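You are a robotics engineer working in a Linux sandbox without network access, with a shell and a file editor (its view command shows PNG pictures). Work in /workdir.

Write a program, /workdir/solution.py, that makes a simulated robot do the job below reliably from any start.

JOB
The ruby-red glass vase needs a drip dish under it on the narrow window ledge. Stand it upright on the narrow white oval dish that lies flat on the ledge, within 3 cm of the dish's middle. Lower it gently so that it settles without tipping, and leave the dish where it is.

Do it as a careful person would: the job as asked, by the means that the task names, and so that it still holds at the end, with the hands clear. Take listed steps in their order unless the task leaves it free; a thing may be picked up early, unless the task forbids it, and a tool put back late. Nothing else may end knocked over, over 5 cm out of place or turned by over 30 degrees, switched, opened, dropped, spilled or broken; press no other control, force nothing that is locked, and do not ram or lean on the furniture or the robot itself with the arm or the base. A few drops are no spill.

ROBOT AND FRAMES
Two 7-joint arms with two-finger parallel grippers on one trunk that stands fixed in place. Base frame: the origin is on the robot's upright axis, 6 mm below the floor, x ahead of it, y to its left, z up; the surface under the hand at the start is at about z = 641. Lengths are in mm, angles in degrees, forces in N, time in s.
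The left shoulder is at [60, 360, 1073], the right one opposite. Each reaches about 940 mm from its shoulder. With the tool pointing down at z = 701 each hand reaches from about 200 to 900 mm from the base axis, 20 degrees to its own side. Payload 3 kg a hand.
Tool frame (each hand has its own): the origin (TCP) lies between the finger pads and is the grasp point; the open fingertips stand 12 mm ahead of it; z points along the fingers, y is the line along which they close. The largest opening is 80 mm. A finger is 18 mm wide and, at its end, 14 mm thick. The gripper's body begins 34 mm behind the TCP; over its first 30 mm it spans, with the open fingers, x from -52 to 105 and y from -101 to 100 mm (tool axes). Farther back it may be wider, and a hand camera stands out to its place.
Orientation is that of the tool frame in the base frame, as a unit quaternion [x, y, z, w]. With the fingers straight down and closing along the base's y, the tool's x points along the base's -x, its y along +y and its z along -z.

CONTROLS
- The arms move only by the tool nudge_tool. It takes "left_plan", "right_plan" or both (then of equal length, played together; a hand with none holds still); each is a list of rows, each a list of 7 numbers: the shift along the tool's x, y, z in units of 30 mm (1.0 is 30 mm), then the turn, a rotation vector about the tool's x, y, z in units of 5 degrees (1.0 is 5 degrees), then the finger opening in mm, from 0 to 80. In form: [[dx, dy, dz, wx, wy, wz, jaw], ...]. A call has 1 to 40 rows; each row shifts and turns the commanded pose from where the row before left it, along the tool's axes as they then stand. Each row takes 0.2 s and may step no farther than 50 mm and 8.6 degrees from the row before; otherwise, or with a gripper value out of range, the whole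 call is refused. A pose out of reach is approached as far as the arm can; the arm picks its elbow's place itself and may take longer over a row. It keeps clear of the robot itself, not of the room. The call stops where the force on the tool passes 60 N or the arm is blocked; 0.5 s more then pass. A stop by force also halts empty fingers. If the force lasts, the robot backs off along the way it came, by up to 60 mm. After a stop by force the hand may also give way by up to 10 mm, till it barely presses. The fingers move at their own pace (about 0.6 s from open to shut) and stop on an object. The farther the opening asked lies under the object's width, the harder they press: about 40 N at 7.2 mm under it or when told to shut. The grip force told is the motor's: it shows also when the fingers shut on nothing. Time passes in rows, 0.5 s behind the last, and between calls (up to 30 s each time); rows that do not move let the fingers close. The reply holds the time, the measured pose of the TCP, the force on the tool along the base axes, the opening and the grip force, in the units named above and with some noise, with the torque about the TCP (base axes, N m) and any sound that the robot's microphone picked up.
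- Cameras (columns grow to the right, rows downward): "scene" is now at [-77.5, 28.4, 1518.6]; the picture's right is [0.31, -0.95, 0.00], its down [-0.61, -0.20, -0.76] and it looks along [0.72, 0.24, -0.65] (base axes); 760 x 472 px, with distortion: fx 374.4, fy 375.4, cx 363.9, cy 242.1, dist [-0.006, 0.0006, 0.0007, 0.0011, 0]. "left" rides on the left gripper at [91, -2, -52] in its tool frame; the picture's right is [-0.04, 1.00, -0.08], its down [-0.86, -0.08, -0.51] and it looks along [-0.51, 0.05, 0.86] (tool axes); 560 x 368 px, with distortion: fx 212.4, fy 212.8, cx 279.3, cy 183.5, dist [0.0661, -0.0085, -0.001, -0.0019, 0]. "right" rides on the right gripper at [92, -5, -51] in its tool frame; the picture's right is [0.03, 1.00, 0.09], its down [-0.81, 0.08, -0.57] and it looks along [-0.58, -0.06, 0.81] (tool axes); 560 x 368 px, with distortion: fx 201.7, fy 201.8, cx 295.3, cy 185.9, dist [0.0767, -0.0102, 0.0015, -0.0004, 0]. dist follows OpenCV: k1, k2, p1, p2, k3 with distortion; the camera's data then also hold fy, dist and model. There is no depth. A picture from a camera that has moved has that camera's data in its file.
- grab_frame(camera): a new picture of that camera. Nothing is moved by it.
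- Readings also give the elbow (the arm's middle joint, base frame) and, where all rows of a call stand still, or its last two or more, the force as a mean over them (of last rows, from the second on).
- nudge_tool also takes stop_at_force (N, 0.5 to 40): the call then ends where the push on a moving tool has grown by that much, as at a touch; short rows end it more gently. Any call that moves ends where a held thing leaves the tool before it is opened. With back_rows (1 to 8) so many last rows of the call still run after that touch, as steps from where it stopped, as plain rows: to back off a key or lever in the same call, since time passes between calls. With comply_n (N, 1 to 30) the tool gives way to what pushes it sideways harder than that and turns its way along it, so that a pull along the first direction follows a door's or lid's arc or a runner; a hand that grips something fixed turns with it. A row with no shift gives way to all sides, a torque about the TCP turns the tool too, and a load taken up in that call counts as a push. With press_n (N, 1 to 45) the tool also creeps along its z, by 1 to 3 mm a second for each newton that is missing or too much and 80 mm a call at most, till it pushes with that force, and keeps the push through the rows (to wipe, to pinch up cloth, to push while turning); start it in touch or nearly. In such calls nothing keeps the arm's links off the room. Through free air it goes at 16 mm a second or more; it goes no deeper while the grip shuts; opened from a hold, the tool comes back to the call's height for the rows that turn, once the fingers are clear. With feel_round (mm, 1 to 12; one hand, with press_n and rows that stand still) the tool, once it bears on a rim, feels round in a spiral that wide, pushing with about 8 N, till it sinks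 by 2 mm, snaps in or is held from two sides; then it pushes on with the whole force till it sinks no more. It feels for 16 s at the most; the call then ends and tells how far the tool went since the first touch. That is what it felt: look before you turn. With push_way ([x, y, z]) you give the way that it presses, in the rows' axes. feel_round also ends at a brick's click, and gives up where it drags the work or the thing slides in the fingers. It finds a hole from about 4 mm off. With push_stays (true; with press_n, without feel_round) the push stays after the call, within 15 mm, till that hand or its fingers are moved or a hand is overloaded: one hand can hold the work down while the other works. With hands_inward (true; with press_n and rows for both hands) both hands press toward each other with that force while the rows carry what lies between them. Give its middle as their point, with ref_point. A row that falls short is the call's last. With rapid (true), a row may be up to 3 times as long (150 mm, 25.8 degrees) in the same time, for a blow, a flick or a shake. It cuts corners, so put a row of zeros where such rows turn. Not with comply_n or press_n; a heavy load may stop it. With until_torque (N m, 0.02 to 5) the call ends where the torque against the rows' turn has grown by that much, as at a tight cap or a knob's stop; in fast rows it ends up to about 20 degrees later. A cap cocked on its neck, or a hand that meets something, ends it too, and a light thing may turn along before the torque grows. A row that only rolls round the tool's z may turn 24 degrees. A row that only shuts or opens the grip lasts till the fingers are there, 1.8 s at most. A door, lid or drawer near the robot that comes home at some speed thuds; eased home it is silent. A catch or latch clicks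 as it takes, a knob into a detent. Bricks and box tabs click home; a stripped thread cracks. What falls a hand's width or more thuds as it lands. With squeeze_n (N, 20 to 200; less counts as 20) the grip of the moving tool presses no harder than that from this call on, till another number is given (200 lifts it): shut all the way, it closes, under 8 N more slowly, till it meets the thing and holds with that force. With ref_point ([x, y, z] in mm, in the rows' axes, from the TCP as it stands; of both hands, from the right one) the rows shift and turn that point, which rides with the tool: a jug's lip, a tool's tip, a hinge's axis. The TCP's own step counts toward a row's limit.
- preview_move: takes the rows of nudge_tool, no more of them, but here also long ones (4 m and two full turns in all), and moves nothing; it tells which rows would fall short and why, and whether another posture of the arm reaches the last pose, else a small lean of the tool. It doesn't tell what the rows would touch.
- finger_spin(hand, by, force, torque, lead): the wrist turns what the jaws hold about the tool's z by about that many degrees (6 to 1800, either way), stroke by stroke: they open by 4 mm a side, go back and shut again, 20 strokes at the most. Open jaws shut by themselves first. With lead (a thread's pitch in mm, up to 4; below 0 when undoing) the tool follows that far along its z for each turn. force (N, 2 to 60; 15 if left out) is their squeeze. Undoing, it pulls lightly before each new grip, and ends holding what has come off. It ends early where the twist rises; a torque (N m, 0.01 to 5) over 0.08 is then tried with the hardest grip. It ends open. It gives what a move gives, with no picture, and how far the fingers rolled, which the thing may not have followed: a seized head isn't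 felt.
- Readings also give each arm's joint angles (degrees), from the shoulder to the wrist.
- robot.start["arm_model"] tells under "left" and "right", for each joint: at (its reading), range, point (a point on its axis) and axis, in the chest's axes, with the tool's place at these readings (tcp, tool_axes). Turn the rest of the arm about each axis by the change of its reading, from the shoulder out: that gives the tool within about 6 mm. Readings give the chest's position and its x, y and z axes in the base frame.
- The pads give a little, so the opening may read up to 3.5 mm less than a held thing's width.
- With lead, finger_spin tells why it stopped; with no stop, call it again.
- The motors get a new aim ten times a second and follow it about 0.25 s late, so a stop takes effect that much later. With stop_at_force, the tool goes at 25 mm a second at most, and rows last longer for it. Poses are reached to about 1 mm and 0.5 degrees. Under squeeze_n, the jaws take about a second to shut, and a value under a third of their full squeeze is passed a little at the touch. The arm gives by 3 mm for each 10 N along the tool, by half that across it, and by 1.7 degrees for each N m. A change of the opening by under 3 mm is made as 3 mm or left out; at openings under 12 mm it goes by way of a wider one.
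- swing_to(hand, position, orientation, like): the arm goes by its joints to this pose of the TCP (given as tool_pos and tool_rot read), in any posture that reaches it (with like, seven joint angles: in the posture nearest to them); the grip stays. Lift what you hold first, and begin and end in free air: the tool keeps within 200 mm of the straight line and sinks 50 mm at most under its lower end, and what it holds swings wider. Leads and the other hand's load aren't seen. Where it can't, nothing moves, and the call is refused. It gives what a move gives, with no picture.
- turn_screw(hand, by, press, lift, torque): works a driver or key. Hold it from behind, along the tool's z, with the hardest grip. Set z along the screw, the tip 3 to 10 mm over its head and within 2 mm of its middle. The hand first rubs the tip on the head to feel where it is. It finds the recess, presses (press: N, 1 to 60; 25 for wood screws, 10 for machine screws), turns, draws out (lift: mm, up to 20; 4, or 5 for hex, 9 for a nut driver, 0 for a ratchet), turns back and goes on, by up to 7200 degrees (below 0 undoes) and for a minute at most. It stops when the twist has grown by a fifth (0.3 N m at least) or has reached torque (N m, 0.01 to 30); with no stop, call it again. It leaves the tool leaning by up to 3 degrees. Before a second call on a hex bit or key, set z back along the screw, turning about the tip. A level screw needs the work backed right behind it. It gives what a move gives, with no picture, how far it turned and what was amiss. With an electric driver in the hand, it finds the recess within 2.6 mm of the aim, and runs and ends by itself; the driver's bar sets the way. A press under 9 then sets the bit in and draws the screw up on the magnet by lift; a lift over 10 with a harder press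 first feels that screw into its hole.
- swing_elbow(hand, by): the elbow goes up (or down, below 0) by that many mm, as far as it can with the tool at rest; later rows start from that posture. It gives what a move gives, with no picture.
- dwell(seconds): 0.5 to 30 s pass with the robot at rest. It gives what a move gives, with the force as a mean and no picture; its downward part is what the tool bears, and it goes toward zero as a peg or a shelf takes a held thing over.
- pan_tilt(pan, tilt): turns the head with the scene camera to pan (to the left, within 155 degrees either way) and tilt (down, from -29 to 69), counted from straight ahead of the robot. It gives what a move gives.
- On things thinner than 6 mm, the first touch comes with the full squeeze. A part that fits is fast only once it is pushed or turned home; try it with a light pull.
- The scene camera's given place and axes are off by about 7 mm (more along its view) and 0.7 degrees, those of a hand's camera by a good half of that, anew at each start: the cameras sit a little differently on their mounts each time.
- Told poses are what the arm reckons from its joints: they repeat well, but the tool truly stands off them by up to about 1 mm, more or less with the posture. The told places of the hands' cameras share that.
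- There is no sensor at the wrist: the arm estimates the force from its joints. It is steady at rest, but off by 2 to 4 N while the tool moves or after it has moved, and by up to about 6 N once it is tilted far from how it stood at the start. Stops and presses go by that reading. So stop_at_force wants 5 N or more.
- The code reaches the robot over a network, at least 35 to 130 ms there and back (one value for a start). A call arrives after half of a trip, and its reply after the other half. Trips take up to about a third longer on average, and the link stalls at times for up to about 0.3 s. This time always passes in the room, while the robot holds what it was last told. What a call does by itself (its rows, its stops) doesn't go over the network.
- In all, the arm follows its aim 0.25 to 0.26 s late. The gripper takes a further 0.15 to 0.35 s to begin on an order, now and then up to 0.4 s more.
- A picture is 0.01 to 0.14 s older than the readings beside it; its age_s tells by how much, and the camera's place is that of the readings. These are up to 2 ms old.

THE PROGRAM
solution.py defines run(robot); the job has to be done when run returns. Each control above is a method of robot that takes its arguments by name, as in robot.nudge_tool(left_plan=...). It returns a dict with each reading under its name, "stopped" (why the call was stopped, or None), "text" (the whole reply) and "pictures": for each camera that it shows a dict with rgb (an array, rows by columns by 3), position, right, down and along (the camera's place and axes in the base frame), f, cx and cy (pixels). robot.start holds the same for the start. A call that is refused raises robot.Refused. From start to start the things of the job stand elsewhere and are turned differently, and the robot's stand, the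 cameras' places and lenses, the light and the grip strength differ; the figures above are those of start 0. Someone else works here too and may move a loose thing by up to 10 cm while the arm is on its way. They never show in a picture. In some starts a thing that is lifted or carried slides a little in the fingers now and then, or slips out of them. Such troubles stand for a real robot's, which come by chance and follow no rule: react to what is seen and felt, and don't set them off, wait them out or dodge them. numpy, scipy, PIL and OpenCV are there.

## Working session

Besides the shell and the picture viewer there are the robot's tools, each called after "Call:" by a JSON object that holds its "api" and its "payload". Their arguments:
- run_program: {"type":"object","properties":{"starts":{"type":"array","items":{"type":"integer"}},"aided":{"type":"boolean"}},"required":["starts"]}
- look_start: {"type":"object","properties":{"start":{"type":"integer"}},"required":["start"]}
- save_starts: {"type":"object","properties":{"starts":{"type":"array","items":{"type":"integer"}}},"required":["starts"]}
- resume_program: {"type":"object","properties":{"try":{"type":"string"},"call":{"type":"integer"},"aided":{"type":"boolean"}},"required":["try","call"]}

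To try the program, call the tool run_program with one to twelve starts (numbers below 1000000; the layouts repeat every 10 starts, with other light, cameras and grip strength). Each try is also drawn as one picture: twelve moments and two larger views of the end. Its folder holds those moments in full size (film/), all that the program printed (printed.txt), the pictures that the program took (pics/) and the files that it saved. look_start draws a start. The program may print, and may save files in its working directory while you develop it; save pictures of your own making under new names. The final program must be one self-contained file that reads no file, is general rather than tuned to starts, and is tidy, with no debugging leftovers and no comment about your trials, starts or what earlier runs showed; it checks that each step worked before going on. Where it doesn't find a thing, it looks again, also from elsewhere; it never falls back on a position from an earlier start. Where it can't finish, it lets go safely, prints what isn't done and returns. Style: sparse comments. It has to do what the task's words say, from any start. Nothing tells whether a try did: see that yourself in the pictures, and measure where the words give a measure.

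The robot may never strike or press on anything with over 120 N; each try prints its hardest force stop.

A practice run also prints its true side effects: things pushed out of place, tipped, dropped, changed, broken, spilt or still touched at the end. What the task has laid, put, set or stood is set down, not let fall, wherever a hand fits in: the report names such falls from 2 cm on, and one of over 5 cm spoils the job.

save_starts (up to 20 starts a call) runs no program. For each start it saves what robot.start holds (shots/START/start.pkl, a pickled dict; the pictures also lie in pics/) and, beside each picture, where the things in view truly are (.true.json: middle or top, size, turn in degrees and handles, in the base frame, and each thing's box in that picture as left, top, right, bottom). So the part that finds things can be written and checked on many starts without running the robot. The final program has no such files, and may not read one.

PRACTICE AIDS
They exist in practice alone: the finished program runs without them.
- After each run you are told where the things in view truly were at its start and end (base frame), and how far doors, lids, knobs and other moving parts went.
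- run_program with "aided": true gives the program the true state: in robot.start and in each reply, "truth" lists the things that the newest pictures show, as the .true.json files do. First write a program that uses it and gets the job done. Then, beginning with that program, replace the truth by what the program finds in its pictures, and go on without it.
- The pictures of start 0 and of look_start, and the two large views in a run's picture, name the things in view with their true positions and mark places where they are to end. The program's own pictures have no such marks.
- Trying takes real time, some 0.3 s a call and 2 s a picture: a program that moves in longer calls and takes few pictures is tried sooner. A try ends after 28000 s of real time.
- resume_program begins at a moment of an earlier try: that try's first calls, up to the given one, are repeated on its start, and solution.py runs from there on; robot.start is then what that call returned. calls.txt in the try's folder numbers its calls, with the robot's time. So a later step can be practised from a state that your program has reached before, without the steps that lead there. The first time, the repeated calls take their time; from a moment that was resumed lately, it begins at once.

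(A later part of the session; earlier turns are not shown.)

Call:
{"api": "run_program", "payload": {"starts": [104,110,111,112,113,114,115,116,117,118,119]}}

```text
start 104: the program ran to its end; ended at 95 s after 63 calls; force stops 0; side effects: none; picture: runs/012_start104/film.png
truly, at the start (base frame, mm): ruby vase middle [704.0, -51.0, 700.0], turned -165.0 degrees; sandwich dish middle [655.0, 208.0, 642.0], turned 38.0 degrees; carved candlestick middle [627.0, -283.0, 745.0], turned 175.0 degrees; show plate middle [735.0, -282.0, 724.0], turned -93.0 degrees; plate easel middle [716.0, -281.0, 693.0], turned -93.0 degrees; yeast tab of the shopping reminder middle [517.0, 570.0, 1101.0], turned to 0.0 degrees (shut 0.0, open 150.0); posy vase middle [765.0, -471.0, 678.0], turned -176.0 degrees; radiator bleed knob middle [490.0, 177.0, 475.0], turned to -0.0 degrees (shut 0.0, open 90.0)
truly, at the end (base frame, mm): ruby vase middle [656.0, 209.0, 705.0], turned -165.0 degrees; sandwich dish middle [656.0, 209.0, 642.0], turned 38.0 degrees; nectarine middle [344.0, -832.0, 623.0], turned 62.0 degrees; nectarine middle [412.0, -825.0, 623.0], turned 15.0 degrees
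truly, parts that move: yeast tab of the shopping reminder turns from 0 (shut) to 150 (open) degrees: 0 at the start, 0 to 0 on the way, 0 at the end; radiator bleed knob turns from 0 (shut) to 90 (open) degrees: -0 at the start, -0 to -0 on the way, -0 at the end
Done: the vase stands upright, 1 mm from the dish's middle.

start 110: the program ran to its end; ended at 86 s after 60 calls; force stops 0; side effects: none; picture: runs/012_start110/film.png
truly, at the start (base frame, mm): ruby vase middle [606.0, -26.0, 708.0], turned 140.0 degrees; sandwich dish middle [583.0, 180.0, 651.0], turned -142.0 degrees; show plate middle [644.0, -327.0, 732.0], turned -97.0 degrees; carved candlestick middle [533.0, -341.0, 754.0], turned -177.0 degrees; plate easel middle [626.0, -325.0, 701.0], turned -97.0 degrees; posy vase middle [661.0, -492.0, 686.0], turned 146.0 degrees; radiator bleed knob middle [432.0, 147.0, 484.0], turned to -0.0 degrees (shut 0.0, open 90.0)
truly, at the end (base frame, mm): ruby vase middle [582.0, 180.0, 713.0], turned 140.0 degrees; sandwich dish middle [583.0, 180.0, 651.0], turned -142.0 degrees; cut glass vase middle [609.0, -638.0, 720.0], turned -127.0 degrees; hydrangea posy middle [626.0, -802.0, 754.0], turned -177.0 degrees; carved candlestick middle [533.0, -341.0, 754.0], turned -177.0 degrees; ramekin middle [562.0, -701.0, 662.0], turned -92.0 degrees; nectarine middle [285.0, -839.0, 651.0], turned 11.0 degrees
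truly, parts that move: radiator bleed knob turns from 0 (shut) to 90 (open) degrees: -0 at the start, -0 to -0 on the way, -0 at the end
Done: the vase stands upright, 1 mm from the dish's middle.

start 111: the program ran to its end; ended at 95 s after 66 calls; force stops 0; side effects: none; picture: runs/012_start111/film.png
truly, at the start (base frame, mm): ruby vase middle [579.0, -192.0, 706.0], turned 79.0 degrees; sandwich dish middle [667.0, 245.0, 649.0], turned -171.0 degrees; carved candlestick middle [545.0, -361.0, 762.0], turned -178.0 degrees; show plate middle [658.0, -340.0, 731.0], turned -103.0 degrees; plate easel middle [640.0, -336.0, 699.0], turned -103.0 degrees
truly, at the end (base frame, mm): ruby vase middle [666.0, 245.0, 711.0], turned 79.0 degrees; sandwich dish middle [667.0, 245.0, 649.0], turned -171.0 degrees; hydrangea posy middle [597.0, -811.0, 753.0], turned 177.0 degrees; carved candlestick middle [545.0, -361.0, 762.0], turned -178.0 degrees; cut glass vase middle [618.0, -653.0, 718.0], turned -159.0 degrees; ramekin middle [547.0, -711.0, 660.0], turned -141.0 degrees
truly, parts that move: radiator bleed knob turns from 0 (shut) to 90 (open) degrees: -0 at the start, -0 to -0 on the way, -0 at the end
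Done: the vase stands upright, 0 mm from the dish's middle.

start 112: the program ran to its end; ended at 100 s after 71 calls; force stops 0; side effects: none; picture: runs/012_start112/film.png
truly, at the start (base frame, mm): ruby vase middle [627.0, 34.0, 701.0], turned 128.0 degrees; sandwich dish middle [621.0, 300.0, 644.0], turned 175.0 degrees; carved candlestick middle [577.0, -301.0, 750.0], turned -176.0 degrees; show plate middle [687.0, -284.0, 725.0], turned -96.0 degrees; syrup tab of the shopping reminder middle [505.0, 576.0, 1212.0], turned to 0.0 degrees (shut 0.0, open 150.0); plate easel middle [669.0, -283.0, 694.0], turned -96.0 degrees; sugar tab of the shopping reminder middle [505.0, 576.0, 1248.0], turned to 0.0 degrees (shut 0.0, open 150.0)
truly, at the end (base frame, mm): ruby vase middle [621.0, 300.0, 706.0], turned 128.0 degrees; sandwich dish middle [621.0, 300.0, 644.0], turned 175.0 degrees; hydrangea posy middle [681.0, -760.0, 747.0], turned -176.0 degrees; nectarine middle [342.0, -810.0, 631.0], turned 12.0 degrees; nectarine middle [272.0, -814.0, 631.0], turned 59.0 degrees; nectarine middle [347.0, -890.0, 676.0], turned -161.0 degrees; ramekin middle [610.0, -648.0, 654.0], turned -86.0 degrees; nectarine middle [277.0, -895.0, 676.0], turned 153.0 degrees
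truly, parts that move: syrup tab of the shopping reminder turns from 0 (shut) to 150 (open) degrees: 0 at the start, 0 to 0 on the way, 0 at the end; sugar tab of the shopping reminder turns from 0 (shut) to 150 (open) degrees: 0 at the start, 0 to 0 on the way, 0 at the end; soda tab of the shopping reminder turns from 0 (shut) to 150 (open) degrees: 0 at the start, 0 to 0 on the way, 0 at the end; radiator bleed knob turns from 0 (shut) to 90 (open) degrees: -0 at the start, -0 to -0 on the way, -0 at the end
Setback: the vase isn't where it was.
Done: the vase stands upright, 1 mm from the dish's middle.

start 113: the program ran to its end; ended at 101 s after 73 calls; force stops 0; side effects: none; picture: runs/012_start113/film.png
truly, at the start (base frame, mm): ruby vase middle [549.0, 15.0, 707.0], turned -180.0 degrees; sandwich dish middle [564.0, 212.0, 649.0], turned -20.0 degrees; carved candlestick middle [488.0, -357.0, 768.0], turned 178.0 degrees; show plate middle [599.0, -353.0, 731.0], turned -102.0 degrees; plate easel middle [581.0, -349.0, 700.0], turned -102.0 degrees
truly, at the end (base frame, mm): ruby vase middle [564.0, 211.0, 712.0], turned -179.0 degrees; sandwich dish middle [564.0, 212.0, 649.0], turned -20.0 degrees; hydrangea posy middle [540.0, -824.0, 753.0], turned 178.0 degrees; cut glass vase middle [546.0, -654.0, 719.0], turned 138.0 degrees; carved candlestick middle [488.0, -357.0, 768.0], turned 178.0 degrees; ramekin middle [481.0, -705.0, 660.0], turned -92.0 degrees; posy vase middle [594.0, -524.0, 685.0], turned -153.0 degrees; show plate middle [599.0, -353.0, 731.0], turned -102.0 degrees; flower vase middle [546.0, -828.0, 692.0], turned 178.0 degrees
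truly, parts that move: radiator bleed knob turns from 0 (shut) to 90 (open) degrees: -0 at the start, -0 to -0 on the way, -0 at the end
Setback: the vase isn't where it was.
Done: the vase stands upright, 1 mm from the dish's middle.

start 114: the program ran to its end; ended at 86 s after 63 calls; force stops 0; side effects: none; picture: runs/012_start114/film.png
truly, at the start (base frame, mm): ruby vase middle [704.0, -51.0, 700.0], turned -165.0 degrees; sandwich dish middle [655.0, 208.0, 642.0], turned 38.0 degrees; carved candlestick middle [627.0, -284.0, 745.0], turned 175.0 degrees; show plate middle [735.0, -282.0, 724.0], turned -93.0 degrees; plate easel middle [716.0, -281.0, 693.0], turned -93.0 degrees; posy vase middle [765.0, -471.0, 678.0], turned -176.0 degrees; cut glass vase middle [728.0, -585.0, 712.0], turned -174.0 degrees
truly, at the end (base frame, mm): ruby vase middle [656.0, 208.0, 705.0], turned -165.0 degrees; sandwich dish middle [655.0, 208.0, 642.0], turned 38.0 degrees; nectarine middle [344.0, -832.0, 623.0], turned 62.0 degrees; nectarine middle [411.0, -825.0, 623.0], turned 15.0 degrees
truly, parts that move: radiator bleed knob turns from 0 (shut) to 90 (open) degrees: -0 at the start, -0 to -0 on the way, -0 at the end
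Done: the vase stands upright, 1 mm from the dish's middle.

start 115: the program ran to its end; ended at 190 s after 113 calls; force stops 0; side effects: none; picture: runs/012_start115/film.png
truly, at the start (base frame, mm): ruby vase middle [643.0, -124.0, 702.0], turned 125.0 degrees; sandwich dish middle [591.0, 326.0, 645.0], turned -36.0 degrees; carved candlestick middle [528.0, -252.0, 764.0], turned 178.0 degrees; show plate middle [642.0, -302.0, 726.0], turned -99.0 degrees; plate easel middle [624.0, -299.0, 695.0], turned -99.0 degrees; milk tab of the shopping reminder middle [509.0, 702.0, 1104.0], turned to 0.0 degrees (shut 0.0, open 150.0)
truly, at the end (base frame, mm): ruby vase middle [590.0, 324.0, 707.0], turned 171.0 degrees; sandwich dish middle [591.0, 326.0, 645.0], turned -36.0 degrees; hydrangea posy middle [609.0, -776.0, 748.0], turned -179.0 degrees; carved candlestick middle [528.0, -252.0, 764.0], turned 178.0 degrees; cut glass vase middle [596.0, -606.0, 714.0], turned 162.0 degrees; ramekin middle [544.0, -660.0, 656.0], turned -89.0 degrees; nectarine middle [265.0, -806.0, 639.0], turned 9.0 degrees; nectarine middle [266.0, -883.0, 682.0], turned -164.0 degrees; nectarine middle [198.0, -807.0, 639.0], turned 56.0 degrees
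truly, parts that move: milk tab of the shopping reminder turns from 0 (shut) to 150 (open) degrees: 0 at the start, 0 to 0 on the way, 0 at the end; radiator bleed knob turns from 0 (shut) to 90 (open) degrees: -0 at the start, -0 to -0 on the way, -0 at the end
Setback: the vase isn't where it was.
Setback: the vase is out of sight.
Setback: there is no room for the hand at the dish.
Done: the vase stands upright, 1 mm from the dish's middle.

start 116: the program ran to its end; ended at 179 s after 127 calls; force stops 0; side effects: none; picture: runs/012_start116/film.png
truly, at the start (base frame, mm): ruby vase middle [558.0, 54.0, 703.0], turned 70.0 degrees; sandwich dish middle [518.0, 286.0, 645.0], turned 12.0 degrees; carved candlestick middle [537.0, -258.0, 746.0], turned -174.0 degrees; show plate middle [646.0, -237.0, 727.0], turned -94.0 degrees; plate easel middle [628.0, -236.0, 696.0], turned -94.0 degrees; soap tab of the shopping reminder middle [428.0, 581.0, 1323.0], turned to 150.0 degrees (shut 0.0, open 150.0); salt tab of the shopping reminder middle [430.0, 615.0, 1360.0], turned to 0.0 degrees (shut 0.0, open 150.0)
truly, at the end (base frame, mm): ruby vase middle [518.0, 285.0, 708.0], turned 81.0 degrees; sandwich dish middle [518.0, 286.0, 645.0], turned 12.0 degrees; hydrangea posy middle [660.0, -712.0, 749.0], turned -174.0 degrees; carved candlestick middle [537.0, -258.0, 746.0], turned -174.0 degrees; nectarine middle [323.0, -772.0, 641.0], turned 14.0 degrees; nectarine middle [332.0, -855.0, 687.0], turned -159.0 degrees; nectarine middle [251.0, -780.0, 641.0], turned 61.0 degrees; nectarine middle [260.0, -863.0, 687.0], turned 155.0 degrees; cut glass vase middle [650.0, -541.0, 715.0], turned 138.0 degrees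; nectarine middle [366.0, -830.0, 641.0], turned -32.0 degrees; ramekin middle [602.0, -630.0, 656.0], turned -48.0 degrees; nectarine middle [294.0, -838.0, 641.0], turned 108.0 degrees
truly, parts that move: soap tab of the shopping reminder turns from 0 (shut) to 150 (open) degrees: 150 at the start, 150 to 150 on the way, 150 at the end; salt tab of the shopping reminder turns from 0 (shut) to 150 (open) degrees: 0 at the start, 0 to 0 on the way, 0 at the end; radiator bleed knob turns from 0 (shut) to 90 (open) degrees: -0 at the start, -0 to -0 on the way, -0 at the end
Setback: the vase has slid in the fingers.
Setback: the vase has slid in the fingers.
Setback: the vase has slid in the fingers.
Done: the vase stands upright, 1 mm from the dish's middle.

start 117: the program ran to its end; ended at 90 s after 60 calls; force stops 0; side effects: none; picture: runs/012_start117/film.png
truly, at the start (base frame, mm): ruby vase middle [595.0, -172.0, 710.0], turned -62.0 degrees; sandwich dish middle [646.0, 149.0, 653.0], turned 90.0 degrees; carved candlestick middle [537.0, -453.0, 763.0], turned 175.0 degrees; tea tab of the shopping reminder middle [611.0, 423.0, 1184.0], turned to 0.0 degrees (shut 0.0, open 150.0); show plate middle [649.0, -455.0, 734.0], turned -105.0 degrees; plate easel middle [631.0, -450.0, 703.0], turned -105.0 degrees
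truly, at the end (base frame, mm): ruby vase middle [646.0, 149.0, 715.0], turned -43.0 degrees; sandwich dish middle [646.0, 149.0, 653.0], turned 90.0 degrees; carved candlestick middle [537.0, -453.0, 763.0], turned 175.0 degrees; cut glass vase middle [585.0, -751.0, 722.0], turned -163.0 degrees; show plate middle [649.0, -455.0, 734.0], turned -105.0 degrees; hydrangea posy middle [564.0, -923.0, 756.0], turned 175.0 degrees
truly, parts that move: tea tab of the shopping reminder turns from 0 (shut) to 150 (open) degrees: 0 at the start, 0 to 0 on the way, 0 at the end; radiator bleed knob turns from 0 (shut) to 90 (open) degrees: -0 at the start, -0 to -0 on the way, -0 at the end
Done: the vase stands upright, 1 mm from the dish's middle.

start 118: the program ran to its end; ended at 87 s after 61 calls; force stops 0; side effects: none; picture: runs/012_start118/film.png
truly, at the start (base frame, mm): ruby vase middle [553.0, -141.0, 712.0], turned -137.0 degrees; sandwich dish middle [629.0, 151.0, 654.0], turned -42.0 degrees; show plate middle [630.0, -410.0, 736.0], turned -105.0 degrees; carved candlestick middle [518.0, -409.0, 759.0], turned 175.0 degrees; yeast tab of the shopping reminder middle [589.0, 468.0, 1113.0], turned to 0.0 degrees (shut 0.0, open 150.0); plate easel middle [612.0, -405.0, 704.0], turned -105.0 degrees; milk tab of the shopping reminder middle [601.0, 603.0, 1113.0], turned to 0.0 degrees (shut 0.0, open 150.0)
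truly, at the end (base frame, mm): ruby vase middle [629.0, 149.0, 717.0], turned -138.0 degrees; sandwich dish middle [629.0, 151.0, 654.0], turned -42.0 degrees; carved candlestick middle [518.0, -409.0, 759.0], turned 175.0 degrees; cut glass vase middle [575.0, -722.0, 724.0], turned 123.0 degrees; hydrangea posy middle [547.0, -878.0, 758.0], turned 175.0 degrees; posy vase middle [634.0, -597.0, 689.0], turned 126.0 degrees; ramekin middle [522.0, -778.0, 665.0], turned -137.0 degrees; show plate middle [630.0, -410.0, 736.0], turned -105.0 degrees
truly, parts that move: yeast tab of the shopping reminder turns from 0 (shut) to 150 (open) degrees: 0 at the start, 0 to 0 on the way, 0 at the end; milk tab of the shopping reminder turns from 0 (shut) to 150 (open) degrees: 0 at the start, 0 to 0 on the way, 0 at the end; radiator bleed knob turns from 0 (shut) to 90 (open) degrees: -0 at the start, -0 to -0 on the way, -0 at the end
Done: the vase stands upright, 1 mm from the dish's middle.

start 119: the program ran to its end; ended at 122 s after 81 calls; force stops 0; side effects: none; picture: runs/012_start119/film.png
truly, at the start (base frame, mm): ruby vase middle [637.0, -243.0, 702.0], turned 160.0 degrees; sandwich dish middle [592.0, -30.0, 645.0], turned -25.0 degrees; carved candlestick middle [519.0, -368.0, 749.0], turned 150.0 degrees; show plate middle [627.0, -402.0, 726.0], turned -100.0 degrees; plate easel middle [609.0, -398.0, 695.0], turned -100.0 degrees; posy vase middle [641.0, -578.0, 680.0], turned -134.0 degrees
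truly, at the end (base frame, mm): ruby vase middle [592.0, -31.0, 707.0], turned 176.0 degrees; sandwich dish middle [592.0, -30.0, 645.0], turned -25.0 degrees; carved candlestick middle [519.0, -368.0, 749.0], turned 150.0 degrees; cut glass vase middle [593.0, -710.0, 714.0], turned 173.0 degrees; hydrangea posy middle [595.0, -868.0, 748.0], turned -148.0 degrees
truly, parts that move: radiator bleed knob turns from 0 (shut) to 90 (open) degrees: -0 at the start, -0 to -0 on the way, -0 at the end
Setback: the vase has slid in the fingers.
Done: the vase stands upright, 1 mm from the dish's middle.
```

```bash
cd /workdir && wc -l solution.py && ls runs | tail -20 && cat runs/012_start115/printed.txt 2>/dev/null; ls runs/012_start115
```

```text
1009 solution.py
011_start101
011_start102
011_start103
011_start104
011_start105
011_start106
011_start107
011_start108
011_start109
012_start104
012_start110
012_start111
012_start112
012_start113
012_start114
012_start115
012_start116
012_start117
012_start118
012_start119
Setback: the vase isn't where it was.
Setback: the vase is out of sight.
Setback: there is no room for the hand at the dish.
Done: the vase stands upright, 1 mm from the dish's middle.
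calls.txt
film
film.png
pics
printed.txt
solution.py
```

```bash
cd /workdir && sed -n 1,520p solution.py
```

```text
"""Stand the ruby vase on the oval dish on the window ledge.

The left hand does the job and its camera does the looking. Lengths are in mm, angles in degrees.
"""
from contextlib import suppress
from dataclasses import dataclass, replace
from itertools import chain, product

import cv2
import numpy as np
from scipy import ndimage
from scipy.optimize import least_squares, minimize
from scipy.spatial.distance import cdist
from scipy.spatial.transform import Rotation

UP = np.array([0.0, 0.0, 1.0])

VASE_PROFILE = ((0.0, 35.4), (80.5, 37.8), (99.5, 25.8), (136.0, 28.4))  # height, radius
VASE_RADIUS, NECK_HEIGHT, NECK_WIDTH = 38.0, 110.0, 55.0
DISH_HALF, DISH_RIM, DISH_FLOOR = (50.0, 92.0), 19.0, 5.0
DISH_SQUARENESS = 2.95
LEDGE_HEIGHT, RECESS_DEPTH, NOSING = 641.0, 165.0, 40.0


# ---------------------------------------------------------------- geometry

def unit(v):
    return v / np.maximum(np.linalg.norm(v, axis=-1, keepdims=True), 1e-9)


def turned(vector):
    return Rotation.from_rotvec(np.radians(vector)).as_matrix()


def turn_of(axes):
    return np.degrees(Rotation.from_matrix(axes).as_rotvec())


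def grid(xs, ys, zs):
    return np.stack(np.meshgrid(xs, ys, zs, indexing="ij"), -1).astype(float)


def ring(radius, height, count=48):
    a = np.linspace(0, 2 * np.pi, count, endpoint=False)
    return np.column_stack([radius * np.cos(a), radius * np.sin(a), np.full(count, height)])


@dataclass
class Pose:
    at: np.ndarray
    axes: np.ndarray

    def place(self, points):
        return np.asarray(points, float) @ self.axes.T + self.at

    def local(self, points):
        return (np.asarray(points, float) - self.at) @ self.axes

    def __matmul__(self, other):
        return Pose(self.place(other.at), self.axes @ other.axes)

    def inverse(self):
        return Pose(-self.at @ self.axes, self.axes.T)

    def shifted(self, by):
        return Pose(self.at + by, self.axes)

    def backed(self, by):
        return self.shifted(-by * self.axes[:, 2])

    def distance_to(self, other):
        return np.linalg.norm(other.at - self.at)

    def angle_to(self, other):
        return np.linalg.norm(turn_of(self.axes.T @ other.axes))

    def toward(self, other, share):
        turn = turn_of(self.axes.T @ other.axes)
        return Pose(self.at + share * (other.at - self.at), self.axes @ turned(share * turn))

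    def steps_to(self, other, length, angle):
        count = max(self.distance_to(other) / length, self.angle_to(other) / angle, 1)
        return [self.toward(other, s) for s in np.linspace(0, 1, int(np.ceil(count)) + 1)[1:]]

    def tipping(self):
        """The least turn that takes the vertical to this pose's z."""
        return turned(self.tilt * unit(np.cross(UP, self.axes[:, 2])))

    @property
    def tilt(self):
        return np.degrees(np.arccos(np.clip(self.axes[2, 2], -1, 1)))

    @property
    def upright(self):
        return self.tilt < 0.01


def level(at, yaw=0.0):
    return Pose(np.array(at, float), turned(yaw * UP))


def attitude(lean, heading):
    """Tool axes for fingers that close level and lean from straight down toward the heading."""
    return turned(heading * UP) @ turned([0, 180 - lean, 0])


def vase_parts():
    rings = [ring(radius, height) for height, radius in VASE_PROFILE]
    return [np.vstack(pair) for pair in zip(rings, rings[1:])]


def dish_parts():
    rim = ring(1.0, DISH_RIM, 72)
    rim[:, :2] *= DISH_HALF / np.linalg.norm(rim[:, :2], DISH_SQUARENESS, axis=1, keepdims=True)
    return [rim]


def pad_parts(gap):
    pad = grid((-8.75, 8.75), (gap / 2, gap / 2 + 9.15), (-4.6, 10.7)).reshape(-1, 3)
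    return [pad, pad * (1, -1, 1)]


def finger_parts(gap):
    sections = [grid((-w, w), (gap / 2 + a, gap / 2 + b), [z]).reshape(-1, 3)
                for w, a, b, z in ((10, -1, 16, 13), (10, -1, 17, -7), (12, 8, 29, -26), (12, 0, 29, -36))]
    return [np.vstack(pair) * (1, side, 1) for pair in zip(sections, sections[1:]) for side in (-1, 1)]


@dataclass
class Body:
    """A thing made of convex parts, and the kind of picture in which its outline shows best."""
    parts: list
    layer: str
    pose: Pose
    scale: float = 1.0
    pivot: float = 0.0  # the height about which a fit turns and scales it

    def place(self, points):
        return self.pose.place(np.asarray(points, float) * self.scale)

    def placed_parts(self):
        return [self.place(part) for part in self.parts]

    def posed(self, pose):
        return replace(self, pose=pose)

    def changed(self, change):
        pivot, turn = self.place(self.pivot * UP), turned(change[3:6])
        pose = Pose(pivot + change[:3] + turn @ (self.pose.at - pivot), turn @ self.pose.axes)
        return replace(self, pose=pose, scale=self.scale * (1 + change[6] / 100))


@dataclass
class Ledge:
    """`corner` is where the recess's left side meets the wall's face; x runs into the recess, y to the left."""
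    height: float
    doubt: float = 0.0
    corner: Pose = None
    ornaments: tuple = ()  # balls: x, y, z, radius

    def holds(self, points, margin=20):
        if self.corner is None:
            return (np.abs(points[..., 0] - 620) < 220 + margin) & (np.abs(points[..., 1] - 50) < 480 + margin)
        x, y, _ = np.moveaxis(self.corner.local(points), -1, 0)
        return (x > -NOSING - margin) & (x < RECESS_DEPTH + margin) & (y < margin) & (y > -900 - margin)

    def clearance(self, balls):
        x, y, z = self.corner.local(balls[:, :3]).T
        to_side = np.hypot(np.minimum(x, 0), np.minimum(y, 0)) - np.minimum(x, y).clip(0)
        ornaments = np.reshape(self.ornaments, (-1, 4))
        to_ornaments = (cdist(balls[:, :3], ornaments[:, :3]) - ornaments[:, 3]).min(1, initial=np.inf)
        return (np.min([RECESS_DEPTH - x, to_side, z, to_ornaments], 0) - balls[:, 3]).min()


# ---------------------------------------------------------------- pictures

class View:
    """A hand camera picture. All views share `mount`, the camera's error in place and aim."""

    def __init__(self, picture, tool, gap, mount):
        self.picture, self.tool, self.gap, self.mount = picture, tool, gap, mount
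        self.camera = Pose(np.array(picture["position"], float),
                           np.column_stack([picture[k] for k in ("right", "down", "along")]))
        rgb = np.asarray(picture["rgb"], np.float32)
        rgb = cv2.GaussianBlur(rgb / np.percentile(rgb, 92, axis=(0, 1)).clip(1).astype(np.float32), (0, 0), 0.6)
        red, green, blue = np.moveaxis(rgb, -1, 0)
        self.grey = rgb.mean(-1)
        self.dark = -self.grey
        self.ruby = red - 1.5 * green
        self.warmth = (red - (green + blue) / 2) / (self.grey + 0.1)
        self.seams = cv2.morphologyEx(self.grey, cv2.MORPH_BLACKHAT, np.ones((7, 7), np.uint8))
        is_red = cv2.GaussianBlur((red - green) / (red + green + 0.1), (0, 0), 0.8) > 0.3
        is_red = ndimage.binary_opening(is_red).astype(np.uint8)
        is_red = cv2.morphologyEx(is_red, cv2.MORPH_CLOSE, cv2.getStructuringElement(cv2.MORPH_ELLIPSE, (11, 11)))
        self.blobs = ndimage.label(ndimage.binary_fill_holes(is_red))[0]
        self.blobs[np.bincount(self.blobs.ravel())[self.blobs] < 300] = 0

    def project(self, points, mount=None):
        mount = self.mount if mount is None else mount
        q = (self.camera.local(points) - mount[:3]) @ turned(mount[3:])
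        depth = np.maximum(q[..., 2], 5.0)
        x, y = q[..., 0] / depth, q[..., 1] / depth
        c = self.picture
        k1, k2, p1, p2, k3 = c.get("dist", np.zeros(5))
        r2 = np.minimum(x * x + y * y, 4.0)
        gain, near = 1 + r2 * (k1 + r2 * (k2 + r2 * k3)), r2 < 4.0
        u = x * gain + near * (2 * p1 * x * y + p2 * (r2 + 2 * x * x))
        v = y * gain + near * (2 * p2 * x * y + p1 * (r2 + 2 * y * y))
        return np.stack([c["f"] * u + c["cx"], c.get("fy", c["f"]) * v + c["cy"]], -1)

    def point_at(self, pixel, height):
        c = self.picture
        lens = np.array([[c["f"], 0, c["cx"]], [0, c.get("fy", c["f"]), c["cy"]], [0, 0, 1]], float)
        flat = cv2.undistortPoints(np.array([[pixel]], float), lens, np.array(c.get("dist", np.zeros(5)), float))
        ray = self.camera.axes @ turned(self.mount[3:]) @ np.append(flat, 1)
        eye = self.camera.place(self.mount[:3])
        return eye + ray * (height - eye[2]) / min(ray[2], -1e-3)

    def mask(self, parts, grow=0):
        mask = np.zeros(self.grey.shape, np.uint8)
        for part in parts:
            corners = np.round(self.project(part).clip(-5000, 5000) * 16).astype(np.int32)
            cv2.fillConvexPoly(mask, cv2.convexHull(corners), 1, shift=4)
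        return cv2.dilate(mask, np.ones((2 * grow + 1,) * 2, np.uint8)) > 0

    def unhidden(self, layer="grey"):
        """Where a thing can show: the pads hide the vase, and both hide all else."""
        hidden = np.zeros(self.grey.shape, bool)
        if layer != "dark":
            hidden |= self.mask([self.tool.place(part) for part in finger_parts(self.gap)], grow=3)
        if layer == "grey":
            hidden |= cv2.dilate((self.blobs > 0).astype(np.uint8), np.ones((11, 11), np.uint8)) > 0
        return (~hidden).astype(np.float32)


def sample(image, pixels):
    return ndimage.map_coordinates(image, [pixels[..., 1], pixels[..., 0]], order=1, cval=0.0)


def outline(view, body, spacing=4.0):
    """Points of the body on its outline, and their outward normals in the picture."""
    points, normals = [], []
    pixels = [view.project(part) for part in body.placed_parts()]
    hulls = [cv2.convexHull(p.astype(np.float32), returnPoints=False)[:, 0] for p in pixels]
    sides = [np.roll(p[h], -1, 0) - p[h] for p, h in zip(pixels, hulls)]
    outward = [unit(s[:, ::-1] * (1, -1)) for s in sides]
    for i, part in enumerate(body.parts):
        run = np.append(0, np.cumsum(np.linalg.norm(sides[i], axis=1)))
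        stops = np.arange(0, run[-1], max(spacing, run[-1] / 150))
        loop = part[np.append(hulls[i], hulls[i][0])]
        found = np.column_stack([np.interp(stops, run, column) for column in loop.T])
        seen = view.project(body.place(found))
        normal = outward[i][np.searchsorted(run, stops, "right") - 1]
        keep = np.ones(len(found), bool)
        for j in set(range(len(hulls))) - {i}:
            beyond = (seen + 1.5 * normal) @ outward[j].T - np.sum(pixels[j][hulls[j]] * outward[j], 1)
            keep &= beyond.max(1) > 1.0
        points.append(found[keep])
        normals.append(normal[keep])
    return np.vstack(points), np.vstack(normals)


@dataclass
class Edges:
    """Points of a body and the picture edges that they were matched with."""
    view: View
    points: np.ndarray
    normals: np.ndarray
    pixels: np.ndarray
    weights: np.ndarray

    def misses(self, body, mount=None):
        return np.sum((self.view.project(body.place(self.points), mount) - self.pixels) * self.normals, 1)


def match_edges(view, body, reach):
    points, normals = outline(view, body)
    seen = view.project(body.place(points))
    free = view.unhidden(body.layer)
    keep = np.all([sample(free, seen + d * normals) > 0.99 for d in (-3, 0, 3)], axis=0)
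    points, normals, seen = points[keep], normals[keep], seen[keep]
    offsets = np.arange(-reach - 1.5, reach + 1.6, 0.5)
    line = seen[:, None] + offsets[:, None] * normals[:, None]
    along = (normals[:, ::-1] * (1, -1))[:, None]
    profile = np.mean([sample(getattr(view, body.layer), line + d * along) for d in (-1.3, 0, 1.3)], axis=0)
    usable = ndimage.minimum_filter1d(sample(free, line), 7, axis=1)[:, 2:-2] > 0.99
    fall = (profile[:, :-4] - profile[:, 4:]) * usable
    offsets = offsets[2:-2]
    peaks = (fall[:, 1:-1] >= fall[:, :-2]) & (fall[:, 1:-1] > fall[:, 2:])
    merit = peaks * fall[:, 1:-1].clip(0) * np.exp(-(offsets[1:-1] / reach) ** 2)
    rows, best = np.arange(len(fall)), merit.argmax(1) + 1
    before, peak, after = (fall[rows, best + d] for d in (-1, 0, 1))
    shift = offsets[best] + (0.25 * (after - before) / np.maximum(2 * peak - before - after, 1e-6)).clip(-0.5, 0.5)
    weights = ((peak - 0.02) / 0.08).clip(0, 1) * (merit.max(1, initial=0) > 0)
    return Edges(view, points, normals, seen + shift[:, None] * normals, weights)


# ---------------------------------------------------------------- fitting

MOUNT_PLAY = (3, 3, 6, 0.35, 0.35, 0.35)
RED_CORE = (0.9, 0.9, 1.0)  # the glass looks clear along the vase's outline
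EDGE_BIAS = {"ruby": -0.44, "grey": 0.17, "dark": 0.0}  # pixels


def play(shift=0.0, rise=0.0, tilt=0.0, yaw=0.0, percent=0.0):
    """How far a fit may be expected to change a body."""
    return np.array([shift, shift, rise, tilt, tilt, yaw, percent], float)


def fit(subjects, reaches=(6, 4, 2.5), calibrate=False):
    """Brings outlines onto picture edges. A subject is (body, play, views)."""
    mount = subjects[0][2][0].mount
    spread = np.concatenate([s[1] for s in subjects] + [np.multiply(MOUNT_PLAY, calibrate)])
    state, free = np.append(np.zeros(7 * len(subjects)), mount), spread > 0

    def bodies():
        return [s[0].changed(state[7 * i:7 * i + 7]) for i, s in enumerate(subjects)]

    def costs(values, matches):
        state[free] = values * spread[free]
        moved = bodies()
        foot_heights = [body.pose.at[2] for body, s in zip(moved, subjects) if s[1].any()]
        parts = [values, np.diff(foot_heights) / 0.3]
        for body, matched in zip(moved, matches):
            for edges in matched:
                miss = edges.misses(body, state[-6:]) + EDGE_BIAS[body.layer]
                parts.append(edges.weights * miss / (1 + miss ** 2) ** 0.35)
        return np.concatenate(parts)

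    for reach in reaches:
        matches = [[match_edges(view, body, reach) for view in s[2]] for body, s in zip(bodies(), subjects)]
        solved = least_squares(costs, state[free] / spread[free], args=(matches,), method="lm", ftol=1e-4)
        state[free] = solved.x * spread[free]
        mount[:] = state[-6:]
    return bodies()


def support(view, body):
    """The share of the outline that is in sight, and the share of that which lies on an edge."""
    edges = match_edges(view, body, 3)
    hits = (edges.weights > 0.2) & (np.abs(edges.misses(body) + EDGE_BIAS[body.layer]) < 1.4)
    return len(hits) / max(len(outline(view, body)[0]), 1), hits.sum() / max(len(hits), 1)


def pads_subject(view):
    return Body(pad_parts(view.gap), "dark", view.tool), play(), [view]


def calibrate_on_pads(views):
    trials = grid(np.arange(-10, 11), np.arange(-10, 11), np.arange(-18, 19, 2)).reshape(-1, 3)
    merit = np.zeros(len(trials))
    for view in views:
        pads = pads_subject(view)[0]
        points, normals = outline(view, pads, spacing=7)
        seen = view.project(pads.place(points) - (trials @ view.camera.axes.T)[:, None], np.zeros(6))
        contrast = sample(view.grey, seen + 3 * normals) - sample(view.grey, seen - 3 * normals)
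        merit += contrast.clip(-0.3, 0.3).mean(1)
    views[0].mount[:] = np.append(trials[merit.argmax()], np.zeros(3))
    fit([pads_subject(view) for view in views], (4, 3), calibrate=True)


# ---------------------------------------------------------------- finding things

def fit_vase(view, guess, leeway, blob):
    """The vase as it best covers the red blob, and the share that the two have in common."""
    free = view.unhidden("ruby") > 0
    steps = np.diag(leeway)[leeway > 0]

    def overlap(vase):
        shape = view.mask([vase.place(part * RED_CORE) for part in vase.parts]) & free
        return np.count_nonzero(shape & blob) / max(np.count_nonzero(shape | (blob & free)), 1)

    simplex = 0.6 * np.eye(len(steps) + 1, len(steps), -1)
    rough = minimize(lambda values: 0.003 * values @ values - overlap(guess.changed(values @ steps)), simplex[0],
                     method="Nelder-Mead", options=dict(initial_simplex=simplex, xatol=0.05, fatol=0.003))
    vase = guess.changed(rough.x @ steps)
    if overlap(vase) > 0.5:
        fits = [fit([(start, leeway, [view])])[0] for start in (vase, guess)]
        vase = max(fits, key=lambda body: support(view, body)[1] + overlap(body))
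    return vase, overlap(vase)


def red_blobs(view, ledge, above):
    """Each red blob over the ledge, and where its middle lies if that is so far above the ledge."""
    for label in np.unique(view.blobs)[1:]:
        blob = view.blobs == label
        middle = view.point_at(ndimage.center_of_mass(blob)[::-1], ledge.height + above)
        if ledge.holds(middle, margin=80):
            yield blob, middle


def find_vase(view, ledge, like):
    """Tries the vase standing first, then leaning, then lying."""
    best, best_hit = None, 0.45
    for tilt, above, count in ((0, 70, 1), (15, 75, 6), (90, 38, 12)):
        for (blob, middle), turn in product(red_blobs(view, ledge, above), ring(tilt, 0, count)):
            vase, overlap = fit_vase(view, like.posed(Pose(middle, turned(turn)).backed(70)), play(25), blob)
            if overlap > 0.5:
                vase, overlap = fit_vase(view, vase, play(10, 5 + ledge.doubt, 8, tilt / 8), blob)
            seen, hit = support(view, vase)
            if overlap > 0.7 and seen > 0.5 and hit > best_hit and ledge.holds(vase.pose.at):
                best, best_hit = vase, hit
        if best_hit > 0.72:
            break
    return best


def refit_vase(view, guess, leeway):
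    labels = np.unique(view.blobs[view.mask(guess.placed_parts())])
    vase, overlap = fit_vase(view, guess, leeway, np.isin(view.blobs, labels[labels > 0]))
    return vase if overlap > 0.7 else None


def fit_dish(view, guess, ledge, in_sight):
    if support(view, guess)[0] < in_sight:
        return None
    dish, = fit([(guess, play(10, ledge.doubt, yaw=6), [view])])
    seen, hit = support(view, dish)
    return dish if seen > in_sight and hit > 0.7 else None


def dish_guesses(view, ledge, like, count=3, step=2.0):
    """The best matches of the dish's rim in a top view of the ledge."""
    rim = like.parts[0] * like.scale
    feet = grid(np.arange(330, 900, step), np.arange(-500, 650, step), [ledge.height])[:, :, 0]
    pixels = view.project(feet + rim[0] * UP)
    grey = cv2.GaussianBlur(sample(view.grey, pixels), (0, 0), 1.0)
    usable = cv2.erode(sample(view.unhidden(), pixels), np.ones((7, 7), np.uint8))
    slope = np.array(np.gradient(grey))
    slope *= usable * (grey > 0.3) / (np.hypot(*slope) + 0.015)
    inward = unit(np.cross(UP, np.roll(rim, -1, 0) - np.roll(rim, 1, 0)))
    yaws, half = np.arange(0, 180, 5), int(120 / step)
    merits = []
    for turn in turned(np.outer(yaws, UP)):
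        stencil = np.zeros((2, 2 * half + 1, 2 * half + 1), np.float32)
        cells = np.round(rim @ turn.T / step).astype(int) + half
        stencil[:, cells[:, 0], cells[:, 1]] = (turn @ inward.T)[:2]
        merits.append(sum(cv2.filter2D(s, -1, k, borderType=cv2.BORDER_CONSTANT) for s, k in zip(slope, stencil)))
    merit, best_yaw = np.max(merits, 0) * ledge.holds(feet), yaws[np.argmax(merits, 0)]
    for _ in range(count):
        cell = np.unravel_index(merit.argmax(), merit.shape)
        yield like.posed(level(feet[cell], best_yaw[cell]))
        merit[np.linalg.norm(feet - feet[cell], axis=-1) < 20] = 0


def find_dish(view, ledge, like):
    fits = (fit_dish(view, guess, ledge, 0.55) for guess in dish_guesses(view, ledge, like))
    return next(filter(None, fits), None)


def find_corner(views, dish):
    """Finds the seam along the ledge, then the step from white paint to wall at the ledge's left end."""
    depths, ends = np.arange(30 - RECESS_DEPTH, 20), np.arange(40, 650, 2.0)

    def seam_merits(yaw):
        points = level(dish.pose.at, yaw).place(grid(depths, np.arange(-450, 200, 6), [0])[:, :, 0])
        return np.mean([(sample(view.seams, view.project(points)) / 0.15).clip(0, 1).mean(1) for view in views], 0)

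    def warming(view, across, beyond):
        sides = [view.project(seam.place(grid(across, ends + beyond + d, [0])[:, :, 0])) for d in (-14, 14)]
        before, after = (ndimage.uniform_filter1d(np.median(sample(view.warmth, p), 0), 13) for p in sides)
        shown = np.min([sample(view.unhidden(), p) for p in sides], (0, 1))
        return (after - before) * ndimage.minimum_filter1d(shown, 15)

    yaw = max(np.arange(-25, 25.1, 0.5), key=lambda a: seam_merits(a).max())
    seam = level(dish.pose.at, yaw) @ level([depths[seam_merits(yaw).argmax()], 0, 0])
    at_horn = np.mean([warming(view, np.arange(-30, -8, 4), NOSING + 5) for view in views], 0)
    at_side = np.mean([warming(view, np.arange(10, 150, 8), 0) for view in views], 0)
    merit = np.sqrt(at_horn.clip(0) * at_side.clip(0))
    if seam_merits(yaw).max() < 0.3 or merit.max() < 0.015:
        return None
    return seam @ level([0, ends[merit.argmax()], 0])


def evidence(views, layers, points):
    """The mean of the layers over each row of points; a row that is hardly seen counts for less."""
    total, count = 0.0, 0.0
    for view, layer in zip(views, layers):
        pixels = view.project(points)
        shown = sample(view.unhidden(), pixels)
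        total, count = total + (shown * sample(layer, pixels)).sum(-1), count + shown.sum(-1)
    return total / np.maximum(count, 1.5 * points.shape[-2])


def find_candlestick(views, corner):
    darkness = [((0.4 - view.grey) / 0.2).clip(0, 1) for view in views]
    feet = corner.place(grid(np.arange(-NOSING, RECESS_DEPTH, 5), np.arange(-950, -30, 5), [0]).reshape(-1, 3))
    stem = np.vstack([ring(9 if height > 10 else 24, height, 6) for height in range(5, 210, 25)])
    merit = evidence(views, darkness, feet[:, None] + stem)
    if merit.max() < 0.6:
        return []
    foot = feet[merit > 0.97 * merit.max()].mean(0)
    return [(*foot + height * UP, 34) for height in range(10, 260, 15)]


def find_show_plate(views, corner):
    """The plate on its easel is found by the dark ring on it."""
    lines = [cv2.GaussianBlur((view.seams / 0.2).clip(0, 1) * (view.warmth > 0), (0, 0), 1.0) for view in views]
    feet = corner.place(grid(np.arange(30, RECESS_DEPTH, 4), np.arange(-950, -90, 4), [0]).reshape(-1, 3))
    stands = [Pose(92 * UP, corner.axes @ turned(yaw * UP) @ turned([0, -76, 0])) for yaw in range(-24, 25, 8)]
    merit = np.array([evidence(views, lines, feet[:, None] + stand.place(ring(75, 0, 32)))
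                      - evidence(views, lines, feet[:, None] + stand.place(ring(58, 0, 16))) for stand in stands])
    if merit.max() < 0.25:
        return []
    stand, foot = np.unravel_index(merit.argmax(), merit.shape)
    disc = np.vstack([ring(radius, 0, radius // 2) for radius in (80, 60, 40, 20)])
    return [(*point + feet[foot], 12) for point in stands[stand].place(disc)]


# ---------------------------------------------------------------- room for the arm

def balls(xs, ys, zs, radius):
    return [(x, y, z, radius) for x, y, z in product(xs, ys, zs)]


HAND = np.array(balls([0], [-47, 47], [3, -12], 11) + balls([0], [-55, 55], [-26], 14)
                + balls([-10, 10], np.linspace(-93, 93, 15), [-42, -58, -75, -92], 9)
                + balls([-42], [-25, 0, 25], [-54, -72], 11)
                + balls([0], [-88], [-110], 14)
                + balls([55, 88], [0], [-56], 27)
```

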